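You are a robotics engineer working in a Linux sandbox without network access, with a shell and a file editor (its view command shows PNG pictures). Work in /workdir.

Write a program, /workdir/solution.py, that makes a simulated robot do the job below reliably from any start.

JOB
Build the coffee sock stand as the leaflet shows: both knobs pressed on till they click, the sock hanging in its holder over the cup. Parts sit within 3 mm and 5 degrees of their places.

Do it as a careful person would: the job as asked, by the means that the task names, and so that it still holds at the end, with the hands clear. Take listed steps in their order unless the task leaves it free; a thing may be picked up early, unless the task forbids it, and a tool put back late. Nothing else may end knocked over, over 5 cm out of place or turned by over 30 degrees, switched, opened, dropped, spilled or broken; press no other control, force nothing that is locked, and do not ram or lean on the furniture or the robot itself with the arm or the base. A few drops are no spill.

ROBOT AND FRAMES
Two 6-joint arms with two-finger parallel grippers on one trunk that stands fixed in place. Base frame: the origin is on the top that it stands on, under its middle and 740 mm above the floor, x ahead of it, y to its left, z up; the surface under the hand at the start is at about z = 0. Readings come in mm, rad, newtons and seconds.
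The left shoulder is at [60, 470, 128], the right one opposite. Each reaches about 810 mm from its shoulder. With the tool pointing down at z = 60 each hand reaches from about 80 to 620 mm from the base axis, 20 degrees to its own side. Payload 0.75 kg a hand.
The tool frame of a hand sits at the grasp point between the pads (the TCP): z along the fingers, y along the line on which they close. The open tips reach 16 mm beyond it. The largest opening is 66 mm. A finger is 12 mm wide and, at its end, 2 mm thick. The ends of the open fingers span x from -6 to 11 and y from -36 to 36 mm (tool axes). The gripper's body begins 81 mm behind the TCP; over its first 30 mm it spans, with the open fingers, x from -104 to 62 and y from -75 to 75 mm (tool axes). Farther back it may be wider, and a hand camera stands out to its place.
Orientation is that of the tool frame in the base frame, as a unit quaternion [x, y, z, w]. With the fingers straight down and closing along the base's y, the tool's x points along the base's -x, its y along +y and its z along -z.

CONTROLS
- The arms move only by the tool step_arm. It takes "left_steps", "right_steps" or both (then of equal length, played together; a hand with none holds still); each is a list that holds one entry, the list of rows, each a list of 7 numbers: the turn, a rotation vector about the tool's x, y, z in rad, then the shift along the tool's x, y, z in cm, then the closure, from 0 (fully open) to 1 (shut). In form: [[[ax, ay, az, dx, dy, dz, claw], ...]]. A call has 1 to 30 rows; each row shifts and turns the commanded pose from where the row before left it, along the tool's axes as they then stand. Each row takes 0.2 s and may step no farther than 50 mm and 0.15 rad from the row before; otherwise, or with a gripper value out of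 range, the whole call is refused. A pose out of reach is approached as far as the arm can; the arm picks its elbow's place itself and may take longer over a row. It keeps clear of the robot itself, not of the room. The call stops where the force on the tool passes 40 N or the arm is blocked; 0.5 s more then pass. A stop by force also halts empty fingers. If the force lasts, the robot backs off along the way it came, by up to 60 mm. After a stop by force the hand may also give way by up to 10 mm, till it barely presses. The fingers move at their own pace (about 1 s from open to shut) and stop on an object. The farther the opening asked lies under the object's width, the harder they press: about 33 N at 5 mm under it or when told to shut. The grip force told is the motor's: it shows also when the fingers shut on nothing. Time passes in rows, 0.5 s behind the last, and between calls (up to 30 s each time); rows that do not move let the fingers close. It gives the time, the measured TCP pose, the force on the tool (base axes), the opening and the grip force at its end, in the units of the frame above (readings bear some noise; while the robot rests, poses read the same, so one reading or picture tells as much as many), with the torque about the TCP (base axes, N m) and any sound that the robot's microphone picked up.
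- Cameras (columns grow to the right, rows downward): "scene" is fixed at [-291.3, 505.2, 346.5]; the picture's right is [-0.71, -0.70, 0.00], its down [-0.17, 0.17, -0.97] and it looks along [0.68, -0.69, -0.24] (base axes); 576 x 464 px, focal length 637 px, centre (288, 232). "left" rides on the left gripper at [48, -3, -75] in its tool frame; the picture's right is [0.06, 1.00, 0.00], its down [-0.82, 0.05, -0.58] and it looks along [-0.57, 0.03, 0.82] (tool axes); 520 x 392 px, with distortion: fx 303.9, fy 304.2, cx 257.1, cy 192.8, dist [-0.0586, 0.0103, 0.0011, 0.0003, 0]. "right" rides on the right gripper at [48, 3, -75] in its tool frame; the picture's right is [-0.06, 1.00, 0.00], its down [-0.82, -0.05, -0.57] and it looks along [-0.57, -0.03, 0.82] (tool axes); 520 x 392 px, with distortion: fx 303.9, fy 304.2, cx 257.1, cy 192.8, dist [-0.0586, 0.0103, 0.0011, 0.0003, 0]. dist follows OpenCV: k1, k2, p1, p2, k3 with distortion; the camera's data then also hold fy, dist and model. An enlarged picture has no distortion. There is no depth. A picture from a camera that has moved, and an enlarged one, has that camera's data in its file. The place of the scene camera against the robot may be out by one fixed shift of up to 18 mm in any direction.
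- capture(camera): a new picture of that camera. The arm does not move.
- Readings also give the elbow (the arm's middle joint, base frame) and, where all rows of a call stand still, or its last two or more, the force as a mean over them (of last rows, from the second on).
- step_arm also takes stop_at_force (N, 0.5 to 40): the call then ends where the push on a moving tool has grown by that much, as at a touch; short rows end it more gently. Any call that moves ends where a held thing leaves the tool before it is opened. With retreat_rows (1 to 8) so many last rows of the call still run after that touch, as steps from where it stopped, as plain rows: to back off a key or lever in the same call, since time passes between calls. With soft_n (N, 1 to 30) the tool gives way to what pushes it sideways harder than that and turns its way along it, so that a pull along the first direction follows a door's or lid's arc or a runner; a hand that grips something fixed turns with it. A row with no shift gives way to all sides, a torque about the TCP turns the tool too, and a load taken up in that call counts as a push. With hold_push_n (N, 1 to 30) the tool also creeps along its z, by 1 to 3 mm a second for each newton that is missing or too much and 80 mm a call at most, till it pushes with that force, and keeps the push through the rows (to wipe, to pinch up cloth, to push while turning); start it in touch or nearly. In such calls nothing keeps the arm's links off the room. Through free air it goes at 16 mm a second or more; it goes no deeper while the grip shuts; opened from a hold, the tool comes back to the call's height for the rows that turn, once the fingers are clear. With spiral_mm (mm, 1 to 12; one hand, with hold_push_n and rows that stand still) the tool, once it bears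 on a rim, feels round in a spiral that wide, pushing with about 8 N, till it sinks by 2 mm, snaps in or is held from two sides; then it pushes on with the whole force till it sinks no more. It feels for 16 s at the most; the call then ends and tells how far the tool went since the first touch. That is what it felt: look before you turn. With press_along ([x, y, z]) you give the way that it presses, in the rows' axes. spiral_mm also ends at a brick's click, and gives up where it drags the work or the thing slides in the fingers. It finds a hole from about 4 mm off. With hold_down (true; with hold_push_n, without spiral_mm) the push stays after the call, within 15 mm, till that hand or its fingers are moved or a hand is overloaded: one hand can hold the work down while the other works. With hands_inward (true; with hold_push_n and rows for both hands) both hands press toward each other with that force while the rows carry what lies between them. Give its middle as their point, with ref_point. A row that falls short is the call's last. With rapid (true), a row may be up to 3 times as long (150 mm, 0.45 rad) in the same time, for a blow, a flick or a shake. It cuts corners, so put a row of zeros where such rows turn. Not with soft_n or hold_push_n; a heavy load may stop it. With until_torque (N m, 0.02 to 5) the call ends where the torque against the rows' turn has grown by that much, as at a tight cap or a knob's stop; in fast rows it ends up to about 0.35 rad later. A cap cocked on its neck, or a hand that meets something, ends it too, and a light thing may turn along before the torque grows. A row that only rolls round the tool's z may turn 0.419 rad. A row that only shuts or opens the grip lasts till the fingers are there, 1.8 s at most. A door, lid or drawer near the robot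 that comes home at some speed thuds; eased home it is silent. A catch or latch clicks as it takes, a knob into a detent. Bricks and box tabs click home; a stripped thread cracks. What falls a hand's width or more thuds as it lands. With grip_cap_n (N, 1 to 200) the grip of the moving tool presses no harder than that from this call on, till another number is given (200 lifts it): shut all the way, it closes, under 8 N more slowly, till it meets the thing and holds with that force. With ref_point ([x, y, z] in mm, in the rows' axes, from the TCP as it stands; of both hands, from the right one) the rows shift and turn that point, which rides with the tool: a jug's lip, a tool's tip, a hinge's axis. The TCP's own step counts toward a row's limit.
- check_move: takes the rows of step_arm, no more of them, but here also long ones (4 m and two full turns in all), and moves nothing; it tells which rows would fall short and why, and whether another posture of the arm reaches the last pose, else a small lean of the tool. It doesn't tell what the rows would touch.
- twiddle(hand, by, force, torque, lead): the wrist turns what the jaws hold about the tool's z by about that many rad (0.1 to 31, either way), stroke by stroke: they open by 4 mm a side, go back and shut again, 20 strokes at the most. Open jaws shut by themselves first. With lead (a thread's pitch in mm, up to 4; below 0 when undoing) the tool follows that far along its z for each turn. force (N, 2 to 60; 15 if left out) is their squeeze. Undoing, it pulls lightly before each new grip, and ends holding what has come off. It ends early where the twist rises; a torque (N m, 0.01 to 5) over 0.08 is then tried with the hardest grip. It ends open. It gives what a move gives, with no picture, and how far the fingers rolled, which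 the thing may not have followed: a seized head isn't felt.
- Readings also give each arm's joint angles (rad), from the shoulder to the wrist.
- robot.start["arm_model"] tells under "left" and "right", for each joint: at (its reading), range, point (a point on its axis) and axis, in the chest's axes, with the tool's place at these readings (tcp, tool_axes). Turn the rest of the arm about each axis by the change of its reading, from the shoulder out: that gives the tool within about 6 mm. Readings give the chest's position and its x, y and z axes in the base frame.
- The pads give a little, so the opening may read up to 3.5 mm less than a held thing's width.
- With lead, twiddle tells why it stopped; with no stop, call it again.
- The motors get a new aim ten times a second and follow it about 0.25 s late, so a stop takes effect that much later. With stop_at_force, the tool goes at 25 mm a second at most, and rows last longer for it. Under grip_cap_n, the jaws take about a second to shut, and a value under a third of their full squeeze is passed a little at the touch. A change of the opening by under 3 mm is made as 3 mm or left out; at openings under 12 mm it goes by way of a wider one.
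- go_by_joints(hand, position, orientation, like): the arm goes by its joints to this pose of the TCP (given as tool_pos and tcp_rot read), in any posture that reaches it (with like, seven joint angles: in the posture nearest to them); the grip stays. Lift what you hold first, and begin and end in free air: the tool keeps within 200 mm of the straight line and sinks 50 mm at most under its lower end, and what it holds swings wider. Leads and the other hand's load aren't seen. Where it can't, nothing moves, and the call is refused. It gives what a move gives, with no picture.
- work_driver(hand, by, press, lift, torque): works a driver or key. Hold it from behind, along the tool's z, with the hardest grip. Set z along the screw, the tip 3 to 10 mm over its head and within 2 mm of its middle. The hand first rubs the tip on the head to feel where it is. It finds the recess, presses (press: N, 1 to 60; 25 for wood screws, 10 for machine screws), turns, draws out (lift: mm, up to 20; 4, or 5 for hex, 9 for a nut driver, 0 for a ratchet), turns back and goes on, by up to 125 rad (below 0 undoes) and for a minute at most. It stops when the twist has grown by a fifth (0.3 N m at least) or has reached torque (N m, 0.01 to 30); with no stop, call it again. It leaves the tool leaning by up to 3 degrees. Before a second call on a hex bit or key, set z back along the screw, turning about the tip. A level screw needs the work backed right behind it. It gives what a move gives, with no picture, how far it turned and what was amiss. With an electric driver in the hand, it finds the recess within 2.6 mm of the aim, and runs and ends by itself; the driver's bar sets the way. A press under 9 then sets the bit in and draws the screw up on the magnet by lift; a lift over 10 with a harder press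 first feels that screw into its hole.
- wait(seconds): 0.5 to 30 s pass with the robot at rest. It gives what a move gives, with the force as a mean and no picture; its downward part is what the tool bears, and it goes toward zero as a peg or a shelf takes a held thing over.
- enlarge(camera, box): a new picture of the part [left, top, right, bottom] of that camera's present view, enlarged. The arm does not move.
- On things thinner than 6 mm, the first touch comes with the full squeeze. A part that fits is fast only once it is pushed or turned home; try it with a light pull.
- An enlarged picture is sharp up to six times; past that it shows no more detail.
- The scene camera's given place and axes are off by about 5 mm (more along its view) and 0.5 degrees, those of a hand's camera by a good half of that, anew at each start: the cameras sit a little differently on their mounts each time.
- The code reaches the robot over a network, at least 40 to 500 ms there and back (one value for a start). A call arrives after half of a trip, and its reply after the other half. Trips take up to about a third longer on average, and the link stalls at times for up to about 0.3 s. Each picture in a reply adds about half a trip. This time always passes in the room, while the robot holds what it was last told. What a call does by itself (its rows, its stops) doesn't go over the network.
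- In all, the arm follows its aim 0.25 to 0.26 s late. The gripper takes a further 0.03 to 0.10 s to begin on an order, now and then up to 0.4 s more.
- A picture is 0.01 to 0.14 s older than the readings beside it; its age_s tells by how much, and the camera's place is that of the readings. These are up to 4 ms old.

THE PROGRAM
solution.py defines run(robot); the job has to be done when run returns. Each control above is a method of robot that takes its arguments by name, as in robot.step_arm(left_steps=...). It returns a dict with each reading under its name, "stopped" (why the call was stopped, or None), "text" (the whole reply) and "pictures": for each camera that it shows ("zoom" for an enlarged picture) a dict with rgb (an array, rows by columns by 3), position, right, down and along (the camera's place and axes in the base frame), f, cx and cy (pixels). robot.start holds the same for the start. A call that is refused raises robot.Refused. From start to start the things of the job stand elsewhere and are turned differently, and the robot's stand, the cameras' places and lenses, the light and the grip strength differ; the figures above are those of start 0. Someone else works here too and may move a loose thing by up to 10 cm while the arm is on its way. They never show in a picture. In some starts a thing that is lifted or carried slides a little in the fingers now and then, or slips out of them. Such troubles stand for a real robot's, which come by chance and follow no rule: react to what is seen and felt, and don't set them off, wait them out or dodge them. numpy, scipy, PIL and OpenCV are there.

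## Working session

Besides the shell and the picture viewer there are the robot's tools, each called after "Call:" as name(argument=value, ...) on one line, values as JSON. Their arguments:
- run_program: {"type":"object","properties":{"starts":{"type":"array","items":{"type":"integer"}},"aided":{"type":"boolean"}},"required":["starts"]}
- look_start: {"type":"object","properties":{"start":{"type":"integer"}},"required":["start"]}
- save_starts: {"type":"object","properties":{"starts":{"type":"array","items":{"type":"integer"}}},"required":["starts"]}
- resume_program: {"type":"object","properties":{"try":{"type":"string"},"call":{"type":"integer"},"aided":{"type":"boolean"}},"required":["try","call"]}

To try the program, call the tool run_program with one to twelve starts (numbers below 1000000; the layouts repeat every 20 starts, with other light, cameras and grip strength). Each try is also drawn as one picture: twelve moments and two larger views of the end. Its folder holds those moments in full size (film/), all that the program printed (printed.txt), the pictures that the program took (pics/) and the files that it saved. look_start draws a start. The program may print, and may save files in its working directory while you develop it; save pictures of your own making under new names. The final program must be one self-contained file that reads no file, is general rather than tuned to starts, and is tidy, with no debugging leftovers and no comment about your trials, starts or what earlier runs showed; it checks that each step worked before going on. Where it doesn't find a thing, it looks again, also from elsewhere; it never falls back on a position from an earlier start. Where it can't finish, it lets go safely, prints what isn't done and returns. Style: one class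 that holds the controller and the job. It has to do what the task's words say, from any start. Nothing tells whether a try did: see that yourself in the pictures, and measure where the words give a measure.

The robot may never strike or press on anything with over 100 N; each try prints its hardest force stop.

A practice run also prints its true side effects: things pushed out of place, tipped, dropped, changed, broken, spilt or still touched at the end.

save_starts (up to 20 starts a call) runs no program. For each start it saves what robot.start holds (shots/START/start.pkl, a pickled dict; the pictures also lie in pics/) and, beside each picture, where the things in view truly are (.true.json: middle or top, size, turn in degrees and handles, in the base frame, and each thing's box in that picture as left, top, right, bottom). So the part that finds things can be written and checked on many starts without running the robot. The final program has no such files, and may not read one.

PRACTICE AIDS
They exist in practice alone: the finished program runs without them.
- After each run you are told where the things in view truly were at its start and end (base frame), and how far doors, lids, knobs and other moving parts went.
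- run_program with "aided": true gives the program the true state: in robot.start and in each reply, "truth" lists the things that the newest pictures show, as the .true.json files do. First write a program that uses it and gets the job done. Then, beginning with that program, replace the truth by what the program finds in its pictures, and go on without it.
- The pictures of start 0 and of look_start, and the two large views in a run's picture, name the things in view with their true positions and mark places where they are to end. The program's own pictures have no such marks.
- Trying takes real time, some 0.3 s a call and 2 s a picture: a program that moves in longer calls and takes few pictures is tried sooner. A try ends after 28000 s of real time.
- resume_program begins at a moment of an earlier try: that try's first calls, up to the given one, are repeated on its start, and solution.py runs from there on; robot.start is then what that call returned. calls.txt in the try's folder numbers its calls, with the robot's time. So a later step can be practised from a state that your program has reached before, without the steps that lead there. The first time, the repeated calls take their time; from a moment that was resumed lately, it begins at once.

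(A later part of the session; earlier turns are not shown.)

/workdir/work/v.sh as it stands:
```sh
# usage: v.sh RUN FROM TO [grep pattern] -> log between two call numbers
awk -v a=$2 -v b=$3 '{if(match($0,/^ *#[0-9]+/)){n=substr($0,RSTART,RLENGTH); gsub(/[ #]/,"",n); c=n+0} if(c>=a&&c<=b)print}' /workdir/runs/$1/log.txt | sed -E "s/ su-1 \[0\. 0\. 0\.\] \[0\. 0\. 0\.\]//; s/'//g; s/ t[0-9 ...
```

```bash
cd /workdir/work; sh v.sh 026_start106 141 560 "R post|MISFIT|R base" | awk '/MISFIT/{if(last!=""){print base; print last; last=""} next} /R post/{last=$0} /R base/{base=""}' | grep -v "^$" | cut -c1-125 | head -44; cd ../runs/026_start106; python -c "
import cv2,numpy as np
a=[cv2.imread(f) for f in ['m141_r_post.jpg','m145_r_base.jpg']]
cv2.imwrite('/tmp/a.png',np.hstack(a))"
```

```text
#141 R post ok s0.88 n181 sl6 su11 [1.7 -0.2 0.1] [-3.3 -1.3 3.8] -> (310.6 -30.3 47.4) y-56.7 t0.5 T(311 -34 139 -146 0)
#157 R post ok s0.86 n170 sl5 su1 [0.3 -0.2 0. ] [-1. -1.7 1.6] -> (310.1 -31.2 54.4) y-55.7 t0.3 T(311 -33 145 -146 0)
#163 R post ok s0.85 n175 sl6 su7 [1.7 -0.5 0. ] [-2.2 -1.8 2. ] -> (310.8 -32.3 48.2) y-55.7 t0.7 T(312 -35 139 -146 1)
#204 R post ok s0.86 n171 sl5 su0 [-0.3 0. 0. ] [-0.2 -0.3 0.2] -> (310.5 -31.2 54.1) y-56.2 t1.0 T(312 -31 145 -146 1)
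#210 R post ok s0.91 n186 sl6 su5 [1.4 -0.3 0. ] [-1.6 -0.1 1.8] -> (310.7 -31.2 48.3) y-56.8 t0.3 T(312 -33 139 -147 0)
#219 R post ok s0.85 n166 sl5 su1 [-0. -0.1 -0. ] [-0.4 -1.1 1.1] -> (310.6 -31.0 55.1) y-55.8 t0.3 T(312 -32 146 -146 0)
#224 R post ok s0.86 n175 sl6 su12 [1.9 0.2 0. ] [-2.7 0.7 2. ] -> (310.1 -27.8 48.4) y-55.9 t1.1 T(312 -31 139 -146 1)
#251 R post ok s0.84 n166 sl6 su1 [0.5 -0.3 0. ] [-0.6 -1.6 1.3] -> (310.2 -30.4 52.6) y-55.2 t0.6 T(311 -31 143 -145 1)
#256 R post ok s0.87 n177 sl6 su9 [1.7 -0.1 0. ] [-2.4 -0.6 2.5] -> (310.5 -29.3 48.5) y-55.3 t0.5 T(312 -32 139 -145 1)
#270 R post ok s0.88 n174 sl4 su0 [-0.1 -0.2 0. ] [-0.4 -0.9 0.6] -> (309.9 -31.4 54.8) y-55.9 t0.2 T(312 -32 145 -146 0)
#273 R post ok s0.90 n179 sl5 su1 [0.4 -0.1 0. ] [-0.5 -0.8 1. ] -> (310.1 -29.7 52.2) y-55.9 t0.1 T(312 -31 142 -146 0)
#297 R post ok s0.89 n177 sl5 su4 [0.9 -0.4 0. ] [-1.8 -2.7 2.2] -> (309.9 -30.7 51.1) y-56.2 t0.1 T(311 -32 142 -146 0)
#301 R post ok s0.88 n177 sl6 su5 [1.3 -0.2 0. ] [-1.5 -1.7 1.7] -> (310.9 -29.9 48.6) y-56.6 t0.7 T(312 -32 139 -147 1)
#327 R post ok s0.86 n167 sl5 su1 [-0.3 0.3 -0. ] [0.2 -0.3 -0.2] -> (310.6 -31.8 54.9) y-56.3 t0.5 T(312 -33 146 -146 1)
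#332 R post ok s0.86 n172 sl6 su4 [1.2 -0.1 0. ] [-1.5 -0.8 1.7] -> (310.2 -29.0 48.4) y-56.3 t0.7 T(312 -31 139 -146 1)
#352 R post ok s0.88 n173 sl5 su1 [-0.4 -0.1 -0. ] [0.4 -0.2 -0.1] -> (309.9 -32.2 54.8) y-56.6 t0.7 T(311 -32 146 -147 1)
#357 R post ok s0.89 n183 sl6 su1 [0.5 -0.4 0. ] [-0.3 -0.9 1.1] -> (310.6 -31.3 47.5) y-56.8 t0.8 T(311 -33 139 -147 1)
#374 R post ok s0.90 n178 sl6 su1 [-0.3 -0.3 0. ] [-0.1 -1. 0.7] -> (309.6 -32.3 53.0) y-56.2 t0.4 T(311 -32 144 -146 0)
#379 R post ok s0.88 n181 sl6 su2 [0.8 -0.3 0. ] [-0.6 -0.8 0.9] -> (310.6 -31.3 47.5) y-56.8 t0.6 T(312 -33 139 -147 1)
#411 R post ok s0.88 n177 sl6 su1 [0.2 -0.3 -0. ] [-0.5 -1.6 0.8] -> (307.8 -28.3 48.5) y-54.8 t0.2 T(310 -28 140 -145 0)
#416 R post ok s0.89 n180 sl6 su3 [1. 0.1 0. ] [-1.4 0.6 0.5] -> (308.2 -30.7 47.5) y-54.5 t0.2 T(311 -31 139 -144 0)
#449 R post ok s0.85 n168 sl5 su1 [-0.8 0.1 -0. ] [0.4 0.4 -0.5] -> (309.6 -32.0 53.2) y-55.6 t0.3 T(312 -32 145 -146 0)
#454 R post ok s0.87 n179 sl6 su2 [0.9 -0.2 0. ] [-1. -0.5 1.7] -> (310.5 -32.7 47.5) y-55.3 t0.3 T(313 -33 139 -145 0)
#484 R post ok s0.81 n157 sl5 su1 [-0.6 0.2 -0. ] [-0.7 -0.7 -0.1] -> (308.5 -32.7 56.9) y-56.0 t0.7 T(308 -32 148 -146 1)
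#491 R post ok s0.93 n175 sl6 su8 [-1.9 -0.1 0. ] [3.3 -1.3 -0.4] -> (308.3 -32.3 37.6) y-56.3 t1.2 T(308 -34 129 -146 1)
#501 R post ok s0.82 n157 sl8 su2 [-2.1 1. -0. ] [-0.6 -2.3 0.5] -> (309.0 -31.0 28.3) y-56.1 t1.1 T(309 -34 121 -145 0)
#535 R post ok s0.97 n197 sl5 su8 [1.3 0.5 -0.1] [-0.4 -3. 1.8] -> (167.4 -79.3 53.2) y-40.0 t0.3 T(166 -81 144 -132 0)
#539 R post ok s0.97 n197 sl6 su7 [1.2 0.2 -0.1] [1.1 -1.1 2.7] -> (167.3 -78.4 48.4) y-40.0 t0.9 T(166 -81 139 -132 1)
```

View /tmp/a.png

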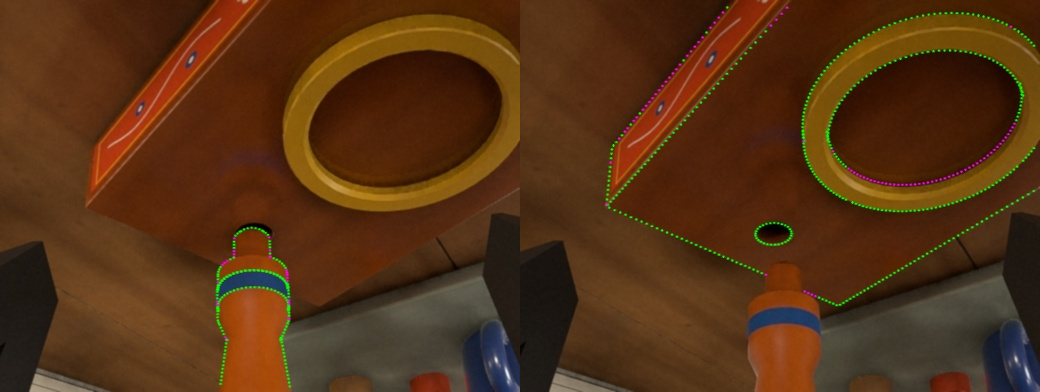

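```bash
cd /workdir/work; grep SAVED ../runs/026_start111/log.txt | sed -n '6,9p' | tr '\n' ' '; sh v.sh 026_start111 0 400 "holder" | head -14; echo; sh v.sh 026_start111 760 815 "holder" | head; grep -n -B22 "TROUBLE the left" ../runs/026_start103/log.txt | cut -d- -f2- | sed -E 's/ lag \[[^]]*\]//' | cut -c1-130 | tail -16
```

```text
=== SAVED 3 call 318 === SAVED 4 call 330 === SAVED 4 call 386 === SAVED 4 call 470 SPOT holder False score 0.00 7.0s
SPOT holder False score 0.00 18.6s
#31 R holder ok s0.65 n312 sl138 su8 [-3.4 -11.9 5.7] [-1.8 -2.5 11.5] -> (210.8 -336.7 17.7) y90.2 t9.0 T(230 -351 26 -91 0)
SPOT holder True score 0.37 28.3s
#335 R holder FAIL s0.57 n275 sl11 su156 [4.5 7. 0.7] [0.8 -2.7 1.2] -> (227.0 -345.6 27.4) y89.3 t11.6 T(230 -351 26 -91 0)
#335 R holder FAIL s0.52 n277 sl21 -> (227.0 -345.6 27.4) y89.3 t11.6 T(230 -351 26 -91 0)
SPOT holder False score 0.00 5.6s
SPOT holder False score 0.00 4.5s
SPOT holder False score 0.00 1.3s
#352 R holder ok s0.71 n322 sl121 su10 [2.3 -10.6 6. ] [-1.4 -3.7 14.5] -> (226.4 -346.8 25.3) y90.3 t10.5 T(230 -351 26 -91 0)
SPOT holder True score 0.37 9.2s
#355 R holder FAIL s0.86 n318 sl11 su267 [-2.2 10.3 -0.4] [1.9 -1.4 -3.9] -> (226.4 -346.8 25.3) y90.3 t10.5 T(230 -351 26 -91 0)
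#355 R holder FAIL s0.85 n317 sl22 su72 [-2.2 10.3 -0.3] [1.9 -1.4 -3.9] -> (226.4 -346.8 25.3) y90.3 t10.5 T(230 -351 26 -91 0)
#359 R holder ok s0.67 n334 sl121 su13 [-0.5 -13.7 5.8] [-8.6 3. 11.5] -> (227.3 -346.8 22.4) y89.8 t13.4 T(230 -351 26 -91 0)

SPOT holder False score 0.00 1.0s
#769 R holder ok s0.68 n333 sl121 su9 [4. -9.7 -6. ] [-0.4 -2. 13.2] -> (224.2 -347.0 24.2) y90.3 t10.2 T(230 -351 26 -91 0)
SPOT holder True score 0.37 6.0s
#772 R holder FAIL s0.89 n383 sl12 su314 [-3.5 9.8 -0.3] [2.9 -4.4 -6.6] -> (224.2 -347.0 24.2) y90.3 t10.2 T(230 -351 26 -91 0)
#772 R holder FAIL s0.89 n384 sl22 su74 [-3.5 9.8 -0.2] [2.9 -4.4 -6.5] -> (224.2 -347.0 24.2) y90.3 t10.2 T(230 -351 26 -91 0)
SPOT holder False score 0.00 2.9s
SPOT holder False score 0.00 2.9s
SPOT holder False score 0.00 1.0s
#789 R holder ok s0.65 n352 sl121 su6 [-0.6 -8.7 -6.3] [0.1 -3. 9. ] -> (224.7 -347.6 20.2) y89.6 t8.5 T(230 -351 26 -91 0)
SPOT holder True score 0.36 6.4s
  #251 t314 l 7 set_width [220.5 308.4 330.2] F [-1  0  0] w 65.8   
  #253 t316 l 10 travel [244.9 187.6 163.7] F [0 0 3] w 65.8   
#254 L cup ok s0.72 n331 sl18 su0 [-0.  -0.2 -0.2] [-2.1 -1.7 -0.7] -> (287.0 131.1 9.8) y-125.2 t0.1 T(278 119 39 -124 0)
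MISFIT cup {'beside': 197.5, 'over': -19.6, 'lean': 0.1, 'spin': 71.9} [ 50.3 190.9 -19.6]
PLAN cup left cost 1.8 az -165 dip 48 [-0.7 -0.9  1.4 -0.6  1.5  2.4] az -93 dip 48 [-1.2 -1.   1.5 -0.7  0.5  1. ] 1.0s
  #255 t320 l 7 set_width [245.2 187.5 162.3] F [-2  3 -1] w 20.0   
  #257 t327 l 29 travel [323.7 166.3 117.8] F [-7  4 -1] w 20.0   
#258 L cup ok s0.86 n254 sl9 su1 [-0.4  0.3  0.5] [-1.  -1.3  0.6] -> (286.7 130.9 9.8) y-124.9 t0.1 T(278 119 39 -124 0)
  #259 t329 l 4 glide [299.2 163.5  85.8] F [ 8 -4  3] w 20.0   
#260 L cup ok s0.85 n181 sl5 su3 [-0.3  0.1 -0. ] [-2.1 -1.2  0.1] -> (286.0 130.5 9.9) y-124.9 t0.2 T(276 118 39 -124 0)
  #261 t330 l 2 settle [295.8 161.5  85.8] F [ 6 -2  3] w 19.7   
  #262 t332 l 5 glide [282.8 157.1  78.9] F [ 4 -2  6] w 20.0   
  #263 t333 l 3 settle [283.1 157.1  78.3] F [ 6  1 20] w 19.4   
  #264 t334 l 3 settle [282.6 156.3  78.2] F [ 5  2 30] w 19.1   
  #265 t335 l 3 settle [279.7 158.3  66.7] F [-1  0 -4] w 20.0 [('stops so far', '1, the hardest at 42 N')]  STOP stopped in row 3
284:TROUBLE the left arm was stopped: stopped in row 3 (left hand): the force on the tool passed its limit at 42 N (the readings a
```

```bash
cd /workdir/runs; python -c "
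import cv2,numpy as np
a=[cv2.imread(f) for f in ['026_start111/m352_r_holder.jpg','026_start111/m355_r_holder.jpg','026_start103/m258_l_cup.jpg','026_start103/m260_l_cup.jpg']]
cv2.imwrite('/tmp/a.png',np.vstack([np.hstack(a[:2]),np.hstack(a[2:])]))"; cd ../work; ls src; git status 2>/dev/null | head -2
```

```text
10_geom.py
20_shapes.py
25_parts.py
30_vision.py
40_arm.py
50_core.py
60_find.py
70_hands.py
80_job.py
```

View /tmp/a.png

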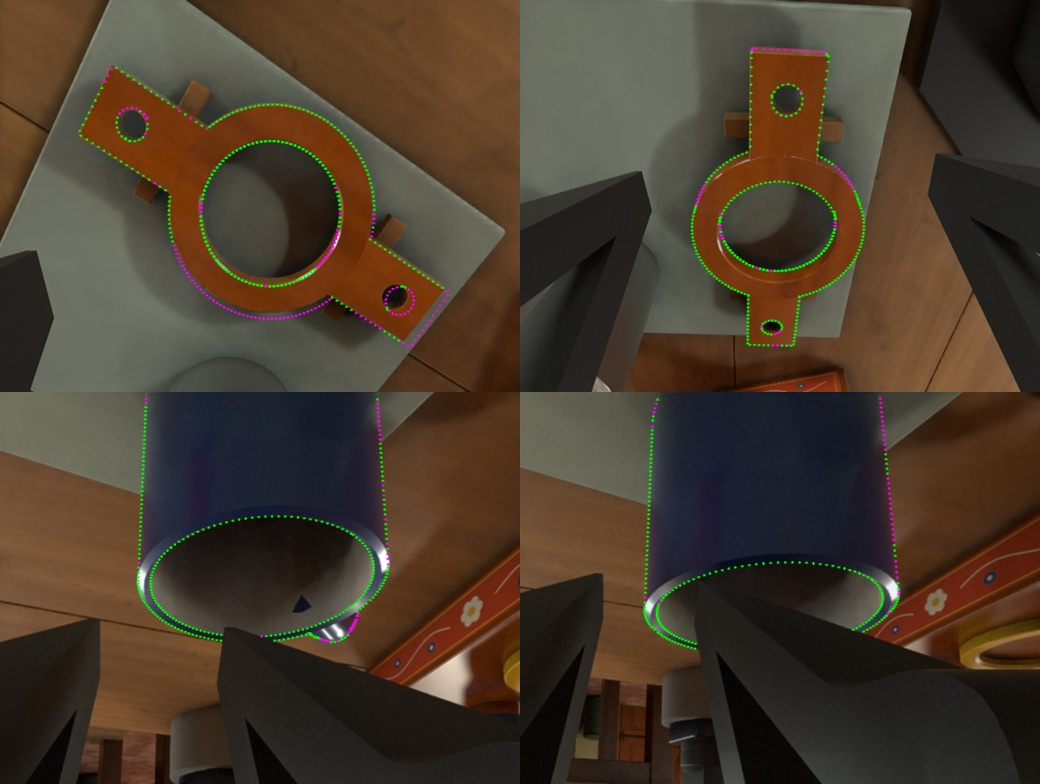

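```bash
cd /workdir/work; wc -l src/*; cat src/10_geom* src/20_shapes* src/25_parts*
```

```text
   92 src/10_geom.py
  174 src/20_shapes.py
  128 src/25_parts.py
  274 src/30_vision.py
  150 src/40_arm.py
  374 src/50_core.py
  122 src/60_find.py
  160 src/70_hands.py
  214 src/80_job.py
 1688 total
from itertools import combinations, islice
from types import SimpleNamespace as Bag

import cv2
import numpy as np
from scipy.linalg import block_diag
from scipy.spatial.transform import Rotation

# ---------------------------------------------------------------------------
# Poses: 4 x 4 matrices, in mm
# ---------------------------------------------------------------------------

UP = np.array([0.0, 0.0, 1.0])


def unit(v):
    return v / np.maximum(np.linalg.norm(v, axis=-1, keepdims=True), 1e-12)


def turn(vector):
    return cv2.Rodrigues(np.asarray(vector, float))[0]


def turn_vector(matrix):
    return Rotation.from_matrix(matrix[:3, :3]).as_rotvec()


def pose(place=(0, 0, 0), axes=None, yaw=0.0):
    result = np.eye(4)
    result[:3, :3] = turn(UP * np.radians(yaw)) if axes is None else axes
    result[:3, 3] = place
    return result


def inverse(frame):
    return pose(-frame[:3, :3].T @ frame[:3, 3], frame[:3, :3].T)


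def carry(frame, points):
    return np.asarray(points, float) @ frame[:3, :3].T + frame[:3, 3]


def shifted(frame, shift):
    return pose(frame[:3, 3] + shift, frame[:3, :3])


def turned(frame, vector, pivot):
    spin = turn(vector)
    return pose(pivot + spin @ (frame[:3, 3] - pivot), spin @ frame[:3, :3])


def wrap(degrees, period=360.0):
    return (degrees + period / 2) % period - period / 2


def heading(vector):
    return np.degrees(np.arctan2(vector[1], vector[0]))


def yaw_of(frame):
    return heading(frame[:3, 0])


def tilt_of(frame):
    return np.degrees(np.arccos(np.clip(frame[2, 2], -1, 1)))


def turn_between(a, b):
    """The shortest turn that takes direction a to direction b."""
    axis = np.cross(a, b)
    return unit(axis) * np.arctan2(np.linalg.norm(axis), a @ b)


def upright(frame):
    return turned(frame, turn_between(frame[:3, 2], UP), frame[:3, 3])


def around(points, radius):
    return (np.reshape(points, (-1, 1, 3)) + radius * np.vstack([np.eye(3), -np.eye(3)])).reshape(-1, 3)


def direction(azimuth, dip=0.0):
    a, d = np.radians([azimuth, dip])
    return np.array([np.cos(a) * np.cos(d), np.sin(a) * np.cos(d), -np.sin(d)])


def tool_axes(azimuth, dip):
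    """Fingers pointing along the azimuth and dipping so far, closing level."""
    y, z = direction(azimuth + 90), direction(azimuth, dip)
    return np.column_stack([np.cross(y, z), y, z])


# ---------------------------------------------------------------------------
# Shapes: unions of turned profiles and drilled blocks, with a paint on each face
# ---------------------------------------------------------------------------

(NONE, ORANGE, BLUE, YELLOW, BROWN, SIDE, DARK, RED, CLOTH, ENAMEL, LINING, STEEL, BOARD,
 BLACK, TAN, GREY, SHADOW) = range(17)


def lathe(rows, frame=None, edges=True):
    """Rows are (radius, height, paint of the face up to the next row), the solid to the left."""
    rows = np.array(rows, float)
    return Bag(kind="lathe", r=rows[:, 0], z=rows[:, 1], paint=rows[:-1, 2].astype(int),
               frame=np.eye(4) if frame is None else frame, edges=edges)


def block(low, high, paints, holes=(), edges=True, taper=None):
    """Paints are those of the faces across x, y and z; holes are (x, y, radius).
    With taper, the top face spans that ((x, y), (x, y)) instead."""
    ends = np.array([low, high], float)
    spans = (ends, ends if taper is None else np.array(taper, float))
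    corners = np.array([[[(spans[k][i, 0], spans[k][j, 1], ends[k, 2]) for k in (0, 1)]
                         for j in (0, 1)] for i in (0, 1)])
    faces = np.array([np.take(corners, side, axis) for axis in range(3) for side in (0, 1)])
    middles = faces.mean((1, 2))
    normals = unit(np.cross(faces[:, 1, 1] - faces[:, 0, 0], faces[:, 1, 0] - faces[:, 0, 1]))
    normals *= np.sign(np.sum(normals * (middles - middles.mean(0)), 1))[:, None]
    return Bag(kind="block", corners=corners, normals=normals, levels=np.sum(normals * middles, 1),
               paint=np.repeat(np.broadcast_to(paints, 3), 2), holes=holes, frame=np.eye(4), edges=edges)


def rod(start, end, radius, paint, edges=True):
    start, end = np.array(start, float), np.array(end, float)
    length = np.linalg.norm(end - start)
    frame = pose(start, turn(turn_between(UP, unit(end - start))))
    return lathe([(0, 0, paint), (radius, 0, paint), (radius, length, paint), (0, length, paint)],
                 frame, edges)


def cast_lathe(part, eye, rays):
    r0, r1, z0, z1 = part.r[:-1], part.r[1:], part.z[:-1], part.z[1:]
    flat = np.abs(z1 - z0) < 1e-6
    slope = (r1 - r0) / np.where(flat, 1, z1 - z0)
    dx, dy, dz = rays[:, 0:1], rays[:, 1:2], rays[:, 2:3] + 1e-12
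    at_eye = r0 + slope * (eye[2] - z0)
    a = dx * dx + dy * dy - (slope * dz) ** 2 + 1e-12
    b = eye[0] * dx + eye[1] * dy - at_eye * slope * dz
    square = b * b - a * (eye[0] ** 2 + eye[1] ** 2 - at_eye ** 2)
    root = np.sqrt(np.maximum(square, 0))
    depth = (z0 - eye[2]) / dz
    out = np.hypot(eye[0] + depth * dx, eye[1] + depth * dy)
    depth = np.where(flat & (depth > 0) & ((out - r0) * (out - r1) <= 0), depth, np.inf)
    for t in ((-b - root) / a, (-b + root) / a):
        z = eye[2] + t * dz
        hit = ~flat & (square > 0) & (t > 0) & ((z - z0) * (z - z1) <= 0)
        depth = np.where(hit, np.minimum(depth, t), depth)
    return depth.min(1), part.paint[depth.argmin(1)]


def cast_block(part, eye, rays):
    slope = rays @ part.normals.T + 1e-12
    t = (part.levels - part.normals @ eye) / slope
    near = np.where(slope < 0, t, -1e6)
    depth, face = near.max(1), near.argmax(1)
    hit = (depth < np.where(slope > 0, t, np.inf).min(1)) & (depth > 0)
    spot = eye + depth[:, None] * rays
    for x, y, radius in part.holes:
        hit &= np.hypot(spot[:, 0] - x, spot[:, 1] - y) > radius
    return np.where(hit, depth, np.inf), part.paint[face]


def cast(bodies, eye, rays):
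    """Depth and paint of what each ray meets first among the (shape, pose) pairs."""
    depth, paint = np.full(len(rays), np.inf), np.full(len(rays), NONE)
    for shape, frame in bodies:
        for part in shape:
            back = inverse(frame @ part.frame)
            caster = cast_lathe if part.kind == "lathe" else cast_block
            d, p = caster(part, carry(back, eye), rays @ back[:3, :3].T)
            nearer = d < depth
            depth, paint = np.where(nearer, d, depth), np.where(nearer, p, paint)
    return depth, paint


def lathe_edges(part, eye, gap):
    points, tangents = [], []
    faces = unit(np.column_stack([np.diff(part.z), -np.diff(part.r)]))
    away, bearing = np.hypot(eye[0], eye[1]), np.arctan2(eye[1], eye[0])
    for i, (r, z) in enumerate(zip(part.r, part.z)):
        if r < 0.5:
            continue
        angle = np.linspace(0, 2 * np.pi, int(np.clip(2 * np.pi * r / gap, 16, 160)), False)
        beside = [j for j in (i - 1, i) if 0 <= j < len(faces)]
        facing = np.array([faces[j, 0] * (away * np.cos(angle - bearing) - r)
                           + faces[j, 1] * (eye[2] - z) > 0 for j in beside])
        if len(beside) == 2:
            painted = part.paint[i - 1] != part.paint[i]
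            angle = angle[facing.any(0) if painted else facing[0] != facing[1]]
        points.append(np.column_stack([r * np.cos(angle), r * np.sin(angle), z + 0 * angle]))
        tangents.append(np.column_stack([-np.sin(angle), np.cos(angle), 0 * angle]))
    for j, (out, up) in enumerate(faces):
        length = np.hypot(part.r[j + 1] - part.r[j], part.z[j + 1] - part.z[j])
        cosine = (out * part.r[j] - up * (eye[2] - part.z[j])) / (out * away + 1e-9)
        if out < 0.05 or abs(cosine) >= 1 or length < 1:
            continue
        count = int(np.ceil(length / gap))
        share = (np.arange(count)[:, None] + 0.5) / count
        for angle in bearing + np.arccos(cosine) * np.array([-1, 1]):
            a, b = (np.array([part.r[k] * np.cos(angle), part.r[k] * np.sin(angle), part.z[k]])
                    for k in (j, j + 1))
            points.append(a + share * (b - a))
            tangents.append(np.tile(unit(b - a), (count, 1)))
    return np.vstack(points), np.vstack(tangents)


def block_edges(part, eye, gap):
    points, tangents = [np.zeros((0, 3))], [np.zeros((0, 3))]
    facing = (part.normals @ eye > part.levels).reshape(3, 2)
    for axis, u, v in ((0, 1, 2), (1, 2, 0), (2, 0, 1)):
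        for i, j in ((0, 0), (0, 1), (1, 0), (1, 1)):
            if facing[u, i] or facing[v, j]:
                a, b = part.corners.transpose(u, v, axis, 3)[i, j]
                count = int(np.ceil(np.linalg.norm(b - a) / (1.5 * gap)))
                points.append(np.linspace(a, b, 2 * count + 1)[1::2])
                tangents.append(np.tile(unit(b - a), (count, 1)))
    return np.vstack(points), np.vstack(tangents)


def shape_edges(shape, frame, eye, gap):
    """Points and tangents on the outlines and paint borders of a shape, as seen from the eye."""
    points, tangents = [], []
    for part in shape:
        if part.edges:
            place = frame @ part.frame
            finder = lathe_edges if part.kind == "lathe" else block_edges
            p, t = finder(part, carry(inverse(place), eye), gap)
            points.append(carry(place, p))
            tangents.append(t @ place[:3, :3].T)
    return np.vstack(points), np.vstack(tangents)


def skin(shape, gap=12.0):
    """Points spread over the surface of a shape."""
    points = []
    for part in shape:
        if part.kind == "block":
            shares = [np.linspace(0, 1, 2 + int(size // gap)) for size in np.ptp(part.corners, axis=(0, 1, 2))]
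            grid = np.stack(np.meshgrid(*shares), -1).reshape(-1, 3)
            grid = grid[np.any(grid % 1 == 0, 1)]
            local = np.einsum("ni,nj,nk,ijkc->nc", *(np.column_stack([1 - g, g]) for g in grid.T), part.corners)
        else:
            along = np.cumsum([0, *np.hypot(np.diff(part.r), np.diff(part.z))])
            stops = np.linspace(0, along[-1], 2 + int(along[-1] // (gap / 2)))
            local = np.array([(r * np.cos(a), r * np.sin(a), z)
                              for r, z in zip(np.interp(stops, along, part.r), np.interp(stops, along, part.z))
                              for a in np.linspace(0, 2 * np.pi, 1 + int(2 * np.pi * r // gap), False) + z])
        points.append(carry(part.frame, local))
    return np.vstack(points)


def distances(shape, frame, points):
    """How far each point at least is from a shape; a turned part counts as its enclosing tube."""
    nearest = np.full(len(points), np.inf)
    for part in shape:
        local = carry(inverse(frame @ part.frame), points)
        if part.kind == "block":
            away = (part.normals @ local.T - part.levels[:, None]).max(0)
        else:
            r, z = np.hypot(local[:, 0], local[:, 1]), local[:, 2]
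            away = np.max([r - part.r.max(), (part.r.min() or -np.inf) - r,
                           z - part.z.max(), part.z.min() - z], 0)
        nearest = np.minimum(nearest, away)
    return nearest


# The kit. Each part's origin is in the middle of the face that it rests on when built in.
SPAN = 75.0             # from the middle of the base or the holder to a hole
BASE_TOP = 30.0
POST_SHOULDER = 175.0
PIN = 25.0
TENON = 18.0
HOLDER_THICK = 12.0
BOARD_TOP = 10.0
HANDLE_TURN = -65.0     # how the leaflet turns both handles from the line of the posts


def band(radius, low, high, paint):
    return [(radius, low - 0.01, paint), (radius + 0.2, low, paint), (radius + 0.2, high, paint),
            (radius, high + 0.01, ORANGE)]


POST = [lathe([(0, -TENON, ORANGE), (5.4, -TENON, ORANGE), (6.9, 1.7 - TENON, ORANGE), (6.9, 0, ORANGE)]),
        lathe([(0, 0, ORANGE), (13, 0, ORANGE), *band(13, 7, 14.1, BLUE), (13, 19.3, ORANGE), (9.7, 27.6, ORANGE),
               (12.5, 51, ORANGE), *band(12.5, 84.4, 91.6, YELLOW), (12.5, 124, ORANGE), (9.7, 147.4, ORANGE),
               (13, 155.8, ORANGE), *band(13, 161.3, 168.4, BLUE), (13, 175, ORANGE), (0, 175, ORANGE)]),
        lathe([(5.8, 175, ORANGE), (5.8, 197, ORANGE), (4, 200, ORANGE), (0, 200, ORANGE)])]
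BASE = [block((-99.5, -59.4, 1.5), (99.5, 59.4, BASE_TOP), (BROWN, SIDE, BROWN), [(-SPAN, 0, 7.1), (SPAN, 0, 7.1)]),
        lathe([(38.15, 30, YELLOW), (38.15, 35.4, YELLOW), (37.5, 36.1, YELLOW), (31.6, 36.1, YELLOW),
               (30.4, 34.9, YELLOW), (30.4, 30, YELLOW)]),
        *(lathe([(7.1, 30, DARK), (7.1, 10, DARK), (0, 10, DARK)], pose((x, 0, 0))) for x in (-SPAN, SPAN))]
HOLDER = [lathe([(34.1, 0.2, ORANGE), (48.6, 0.2, ORANGE), (48.6, 11.3, ORANGE), (48.1, 11.8, ORANGE),
                 (35.6, 11.8, ORANGE), (34.1, 10.3, ORANGE), (34.1, 0.2, ORANGE)]),
          block((44, -16.4, 0.2), (93.5, 16.4, 11.8), ORANGE, [(SPAN, 0, 7)]),
          block((-93.5, -16.4, 0.2), (-44, 16.4, 11.8), ORANGE, [(-SPAN, 0, 7)]),
          *(lathe([(7, 11.8, NONE), (7, 0.2, NONE)], pose((x, 0, 0))) for x in (-SPAN, SPAN))]
KNOB = [lathe([(0, 0, RED), (13, 0, RED), (13, 15, RED), (12, 22.1, RED), (8.2, 25.5, RED), (0, 27.3, RED)])]
EAR = [(28, 0, 49.9), (41, 0, 48.1), (51, 0, 45.3), (57.5, 0, 38.2), (59, 0, 30.6),
       (57.5, 0, 23), (51, 0, 16), (41, 0, 13.1), (28, 0, 11.4)]
CUP = [lathe([(0, 0, ENAMEL), (26, 0, ENAMEL), (29, 3, ENAMEL), (29, 57.2, ENAMEL), (28.2, 58, ENAMEL),
              (26.5, 58, ENAMEL), (26, 57.4, LINING), (26, 3, LINING), (0, 3, LINING)]),
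       *(rod(a, b, 5.1, ENAMEL) for a, b in zip(EAR, EAR[1:]))]
SOCK = [lathe([(0, -97, CLOTH), (4.6, -97, CLOTH), (11.2, -89.5, CLOTH), (24.9, -53.6, CLOTH), (28.9, 0.7, LINING),
               (28.4, 0.7, LINING), (22.9, -53.6, LINING), (0, -90, LINING)]),
        lathe([(28.9, 0.7, CLOTH), (39.3, 0.7, CLOTH), (39.7, 1.1, CLOTH), (39.7, 2.8, CLOTH), (38.3, 4.2, CLOTH),
               (31.2, 4.2, CLOTH), (28.9, 0.8, LINING), (28.9, 0.7, LINING)]),
        lathe([(0, 0, ORANGE), (5.9, 0, ORANGE), (6.9, 1, ORANGE), (7, 48.7, ORANGE), (6, 49.7, ORANGE), (0, 49.7, ORANGE)],
              pose((55.4, 0, 10.7), turn([0, np.pi / 2, 0])))]
SOCK_MOUTH = [lathe([(0, 1, NONE), (39.7, 1, CLOTH), (39.7, 3, CLOTH), (27, 3, SHADOW), (0, 3, SHADOW)])]

# What the parts come on, and the room.
SOCKET_PLACES = [(-55, 60, 30), (20, 60, 30)]
RAILS_PLACE, CAN_PLACE = (0, -55, 20), (-45, 60, 110)
SOCKETS = [lathe([(13.8, -20, TAN), (13.8, 0, TAN), (0, 0, TAN)], pose(place)) for place in SOCKET_PLACES]
RAILS = [block(np.add(RAILS_PLACE, (x - 7, -32, -10)), np.add(RAILS_PLACE, (x + 7, 32, 0)), TAN) for x in (-58, 58)]
CAN = [lathe([(37.5, -100, STEEL), (37.5, 0, STEEL), (35, 0, STEEL), (35, -100, STEEL)], pose(CAN_PLACE))]
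POST_BOARD = [block((-100, -100, 0), (100, 100, BOARD_TOP), BOARD)]
SOCK_BOARD = [block((-110, -110, 0), (110, 110, BOARD_TOP), BOARD)]
TABLE = [block((-500, -900, -50), (1000, 900, 0), NONE)]
UNSEEN = [block((-500, -900, -50), (1000, 900, 50), NONE), block((160, -380, 0), (1000, 380, 235), NONE)]
MAST = [rod((0, 0, 0), (0, 0, 900), 50, NONE)]
ARM_FOOT = [rod((0, 0, 0), (0, 0, 108), 97, NONE), rod((0, 0, 0), (0, 0, 400), 60, NONE)]
LEAFLET = [block((0, -500, 0), (250, 500, 280), NONE, taper=((120, -500), (250, 500)))]

# The gripper, in tool axes.
OPEN_WIDTH = 66.0
PALM = [block((-20, -75, -112), (20, 75, -81), GREY), block((-34, -75, -114), (34, 75, -100), GREY),
        block((-36, -18, -150), (20, 18, -114), GREY), block((20, -12, -95), (63, 12, -73), GREY),
        block((-107, -22, -150), (-36, 22, -103), GREY)]


def fingers(width):
    def span(side, inner, outer):
        return sorted([side * (width / 2 + inner), side * (width / 2 + outer)])

    tips, roots = [], []
    for side in (-1, 1):
        (a, b), (c, d) = span(side, 7, 29), span(side, -0.5, 1)
        tips.append(block((-26.9, a, -50), (22.1, b, 16), GREY, taper=((-1.3, c), (8.7, d))))
        roots.append(block((-28, a, -81), (28, b, -50), GREY, edges=False))
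    return tips + roots


def grasp(point, axes, bite, cost=0.0):
    """A hold with the finger tips reaching bite mm past this point of a part."""
    return Bag(pose=pose(point, axes) @ pose((-2.5, 0, bite - 16)), cost=cost)


def rest(height, mark, yaws, tipped=(0, 0, 0), play=1.0, sketch=None):
    """A way to rest on a floor, give or take play mm; mark is a point that shows the thing's own paint."""
    return Bag(pose=pose(height * UP, turn(np.radians(tipped))), mark=mark, yaws=yaws, play=play, sketch=sketch)


AROUND = range(0, 360, 15)
HALF_ROUND = range(0, 180, 12)

# paint: the one to search for; width: the opening on the part; opening: the one to go for it;
# near: how far short of its hold the finger tips are still clear of it; lift: how far it has to rise
# to come free; entry: how far over its place it has to be lined up; spins: the turns after which
# it looks the same.
KINDS = {
    "post board": Bag(shape=POST_BOARD, paint=BOARD, rests=[rest(0, (0, 0, 10), range(0, 90, 10))],
                      fittings=SOCKETS, places=SOCKET_PLACES),
    "sock board": Bag(shape=SOCK_BOARD, paint=BOARD, rests=[rest(0, (0, 0, 10), range(0, 90, 10))],
                      fittings=RAILS + CAN, places=[RAILS_PLACE, CAN_PLACE]),
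    "base": Bag(shape=BASE, paint=YELLOW, rests=[rest(0, (34, 0, 36), HALF_ROUND)],
                width=7.5, opening=28.0, near=14.0, lift=5.0, entry=0.0, spins=(0, 180),
                grasps=[grasp(34.3 * direction(a) + 33 * UP, tool_axes(a + side, 90), 2.5)
                        for a in AROUND for side in (-90, 90)]),
    "post": Bag(shape=POST, paint=YELLOW, rests=[rest(20, (0, 0, 88), [0])],
                width=26.0, opening=50.0, near=22.0, lift=43.0, entry=TENON, spins=AROUND,
                grasps=[grasp(165 * UP, tool_axes(a, dip), 9, abs(dip - 55) / 30)
                        for a in AROUND for dip in (70, 55, 40, 25)]),
    "cup": Bag(shape=CUP, paint=ENAMEL, handle=CUP[1:], rests=[rest(0, (0, 0, 45), [0], sketch=CUP[:1])],
               width=4.8, opening=20.0, near=20.0, lift=35.0, entry=6.0, spins=(0,),
               grasps=[grasp(27.5 * direction(a) + 52 * UP, tool_axes(a + side, dip), 8)
                       for a in range(30, 331, 10) for side in (-90, 90) for dip in (48, 55, 70, 90)]),
    "holder": Bag(shape=HOLDER, paint=ORANGE, rests=[rest(7, (55, 0, 12), HALF_ROUND, play=4)],
                  width=14.5, opening=34.0, near=22.0, lift=30.0, entry=PIN, spins=(0, 180),
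                  grasps=[grasp(41.4 * direction(a + half) + 6 * UP, tool_axes(a + side, dip), bite, (7 - bite) / 2)
                          for a in (38, 55, 72, 90, 108, 125, 142) for half in (0, 180) for side in (-90, 90)
                          for dip in (105, 90, 75, 60, 45) for bite in (7, 2)]),
    "knob": Bag(shape=KNOB, paint=RED, rests=[rest(0, (0, 0, 18), [0])],
                width=26.0, opening=44.0, near=25.0, lift=30.0, entry=PIN - HOLDER_THICK, spins=AROUND,
                grasps=[grasp(10 * UP, tool_axes(a, dip), 4, abs(dip - 60) / 40)
                        for a in AROUND for dip in (90, 75, 60, 45)]),
    "sock": Bag(shape=SOCK, paint=CLOTH, handle=SOCK[2:],
                rests=[rest(100, (0, 0, 3), [0], play=2, sketch=SOCK_MOUTH)],
                width=12.5, opening=36.0, near=22.0, lift=125.0, entry=2.0, spins=(0,),
                grasps=[grasp((69, 0, 11.2), turn([np.radians(roll), 0, 0]) @ tool_axes(a, dip), 9, abs(roll) / 60)
                        for a in (0, 180) for dip in (50, 65, 80, 95, 110) for roll in range(-45, 46, 15)]),
}
```

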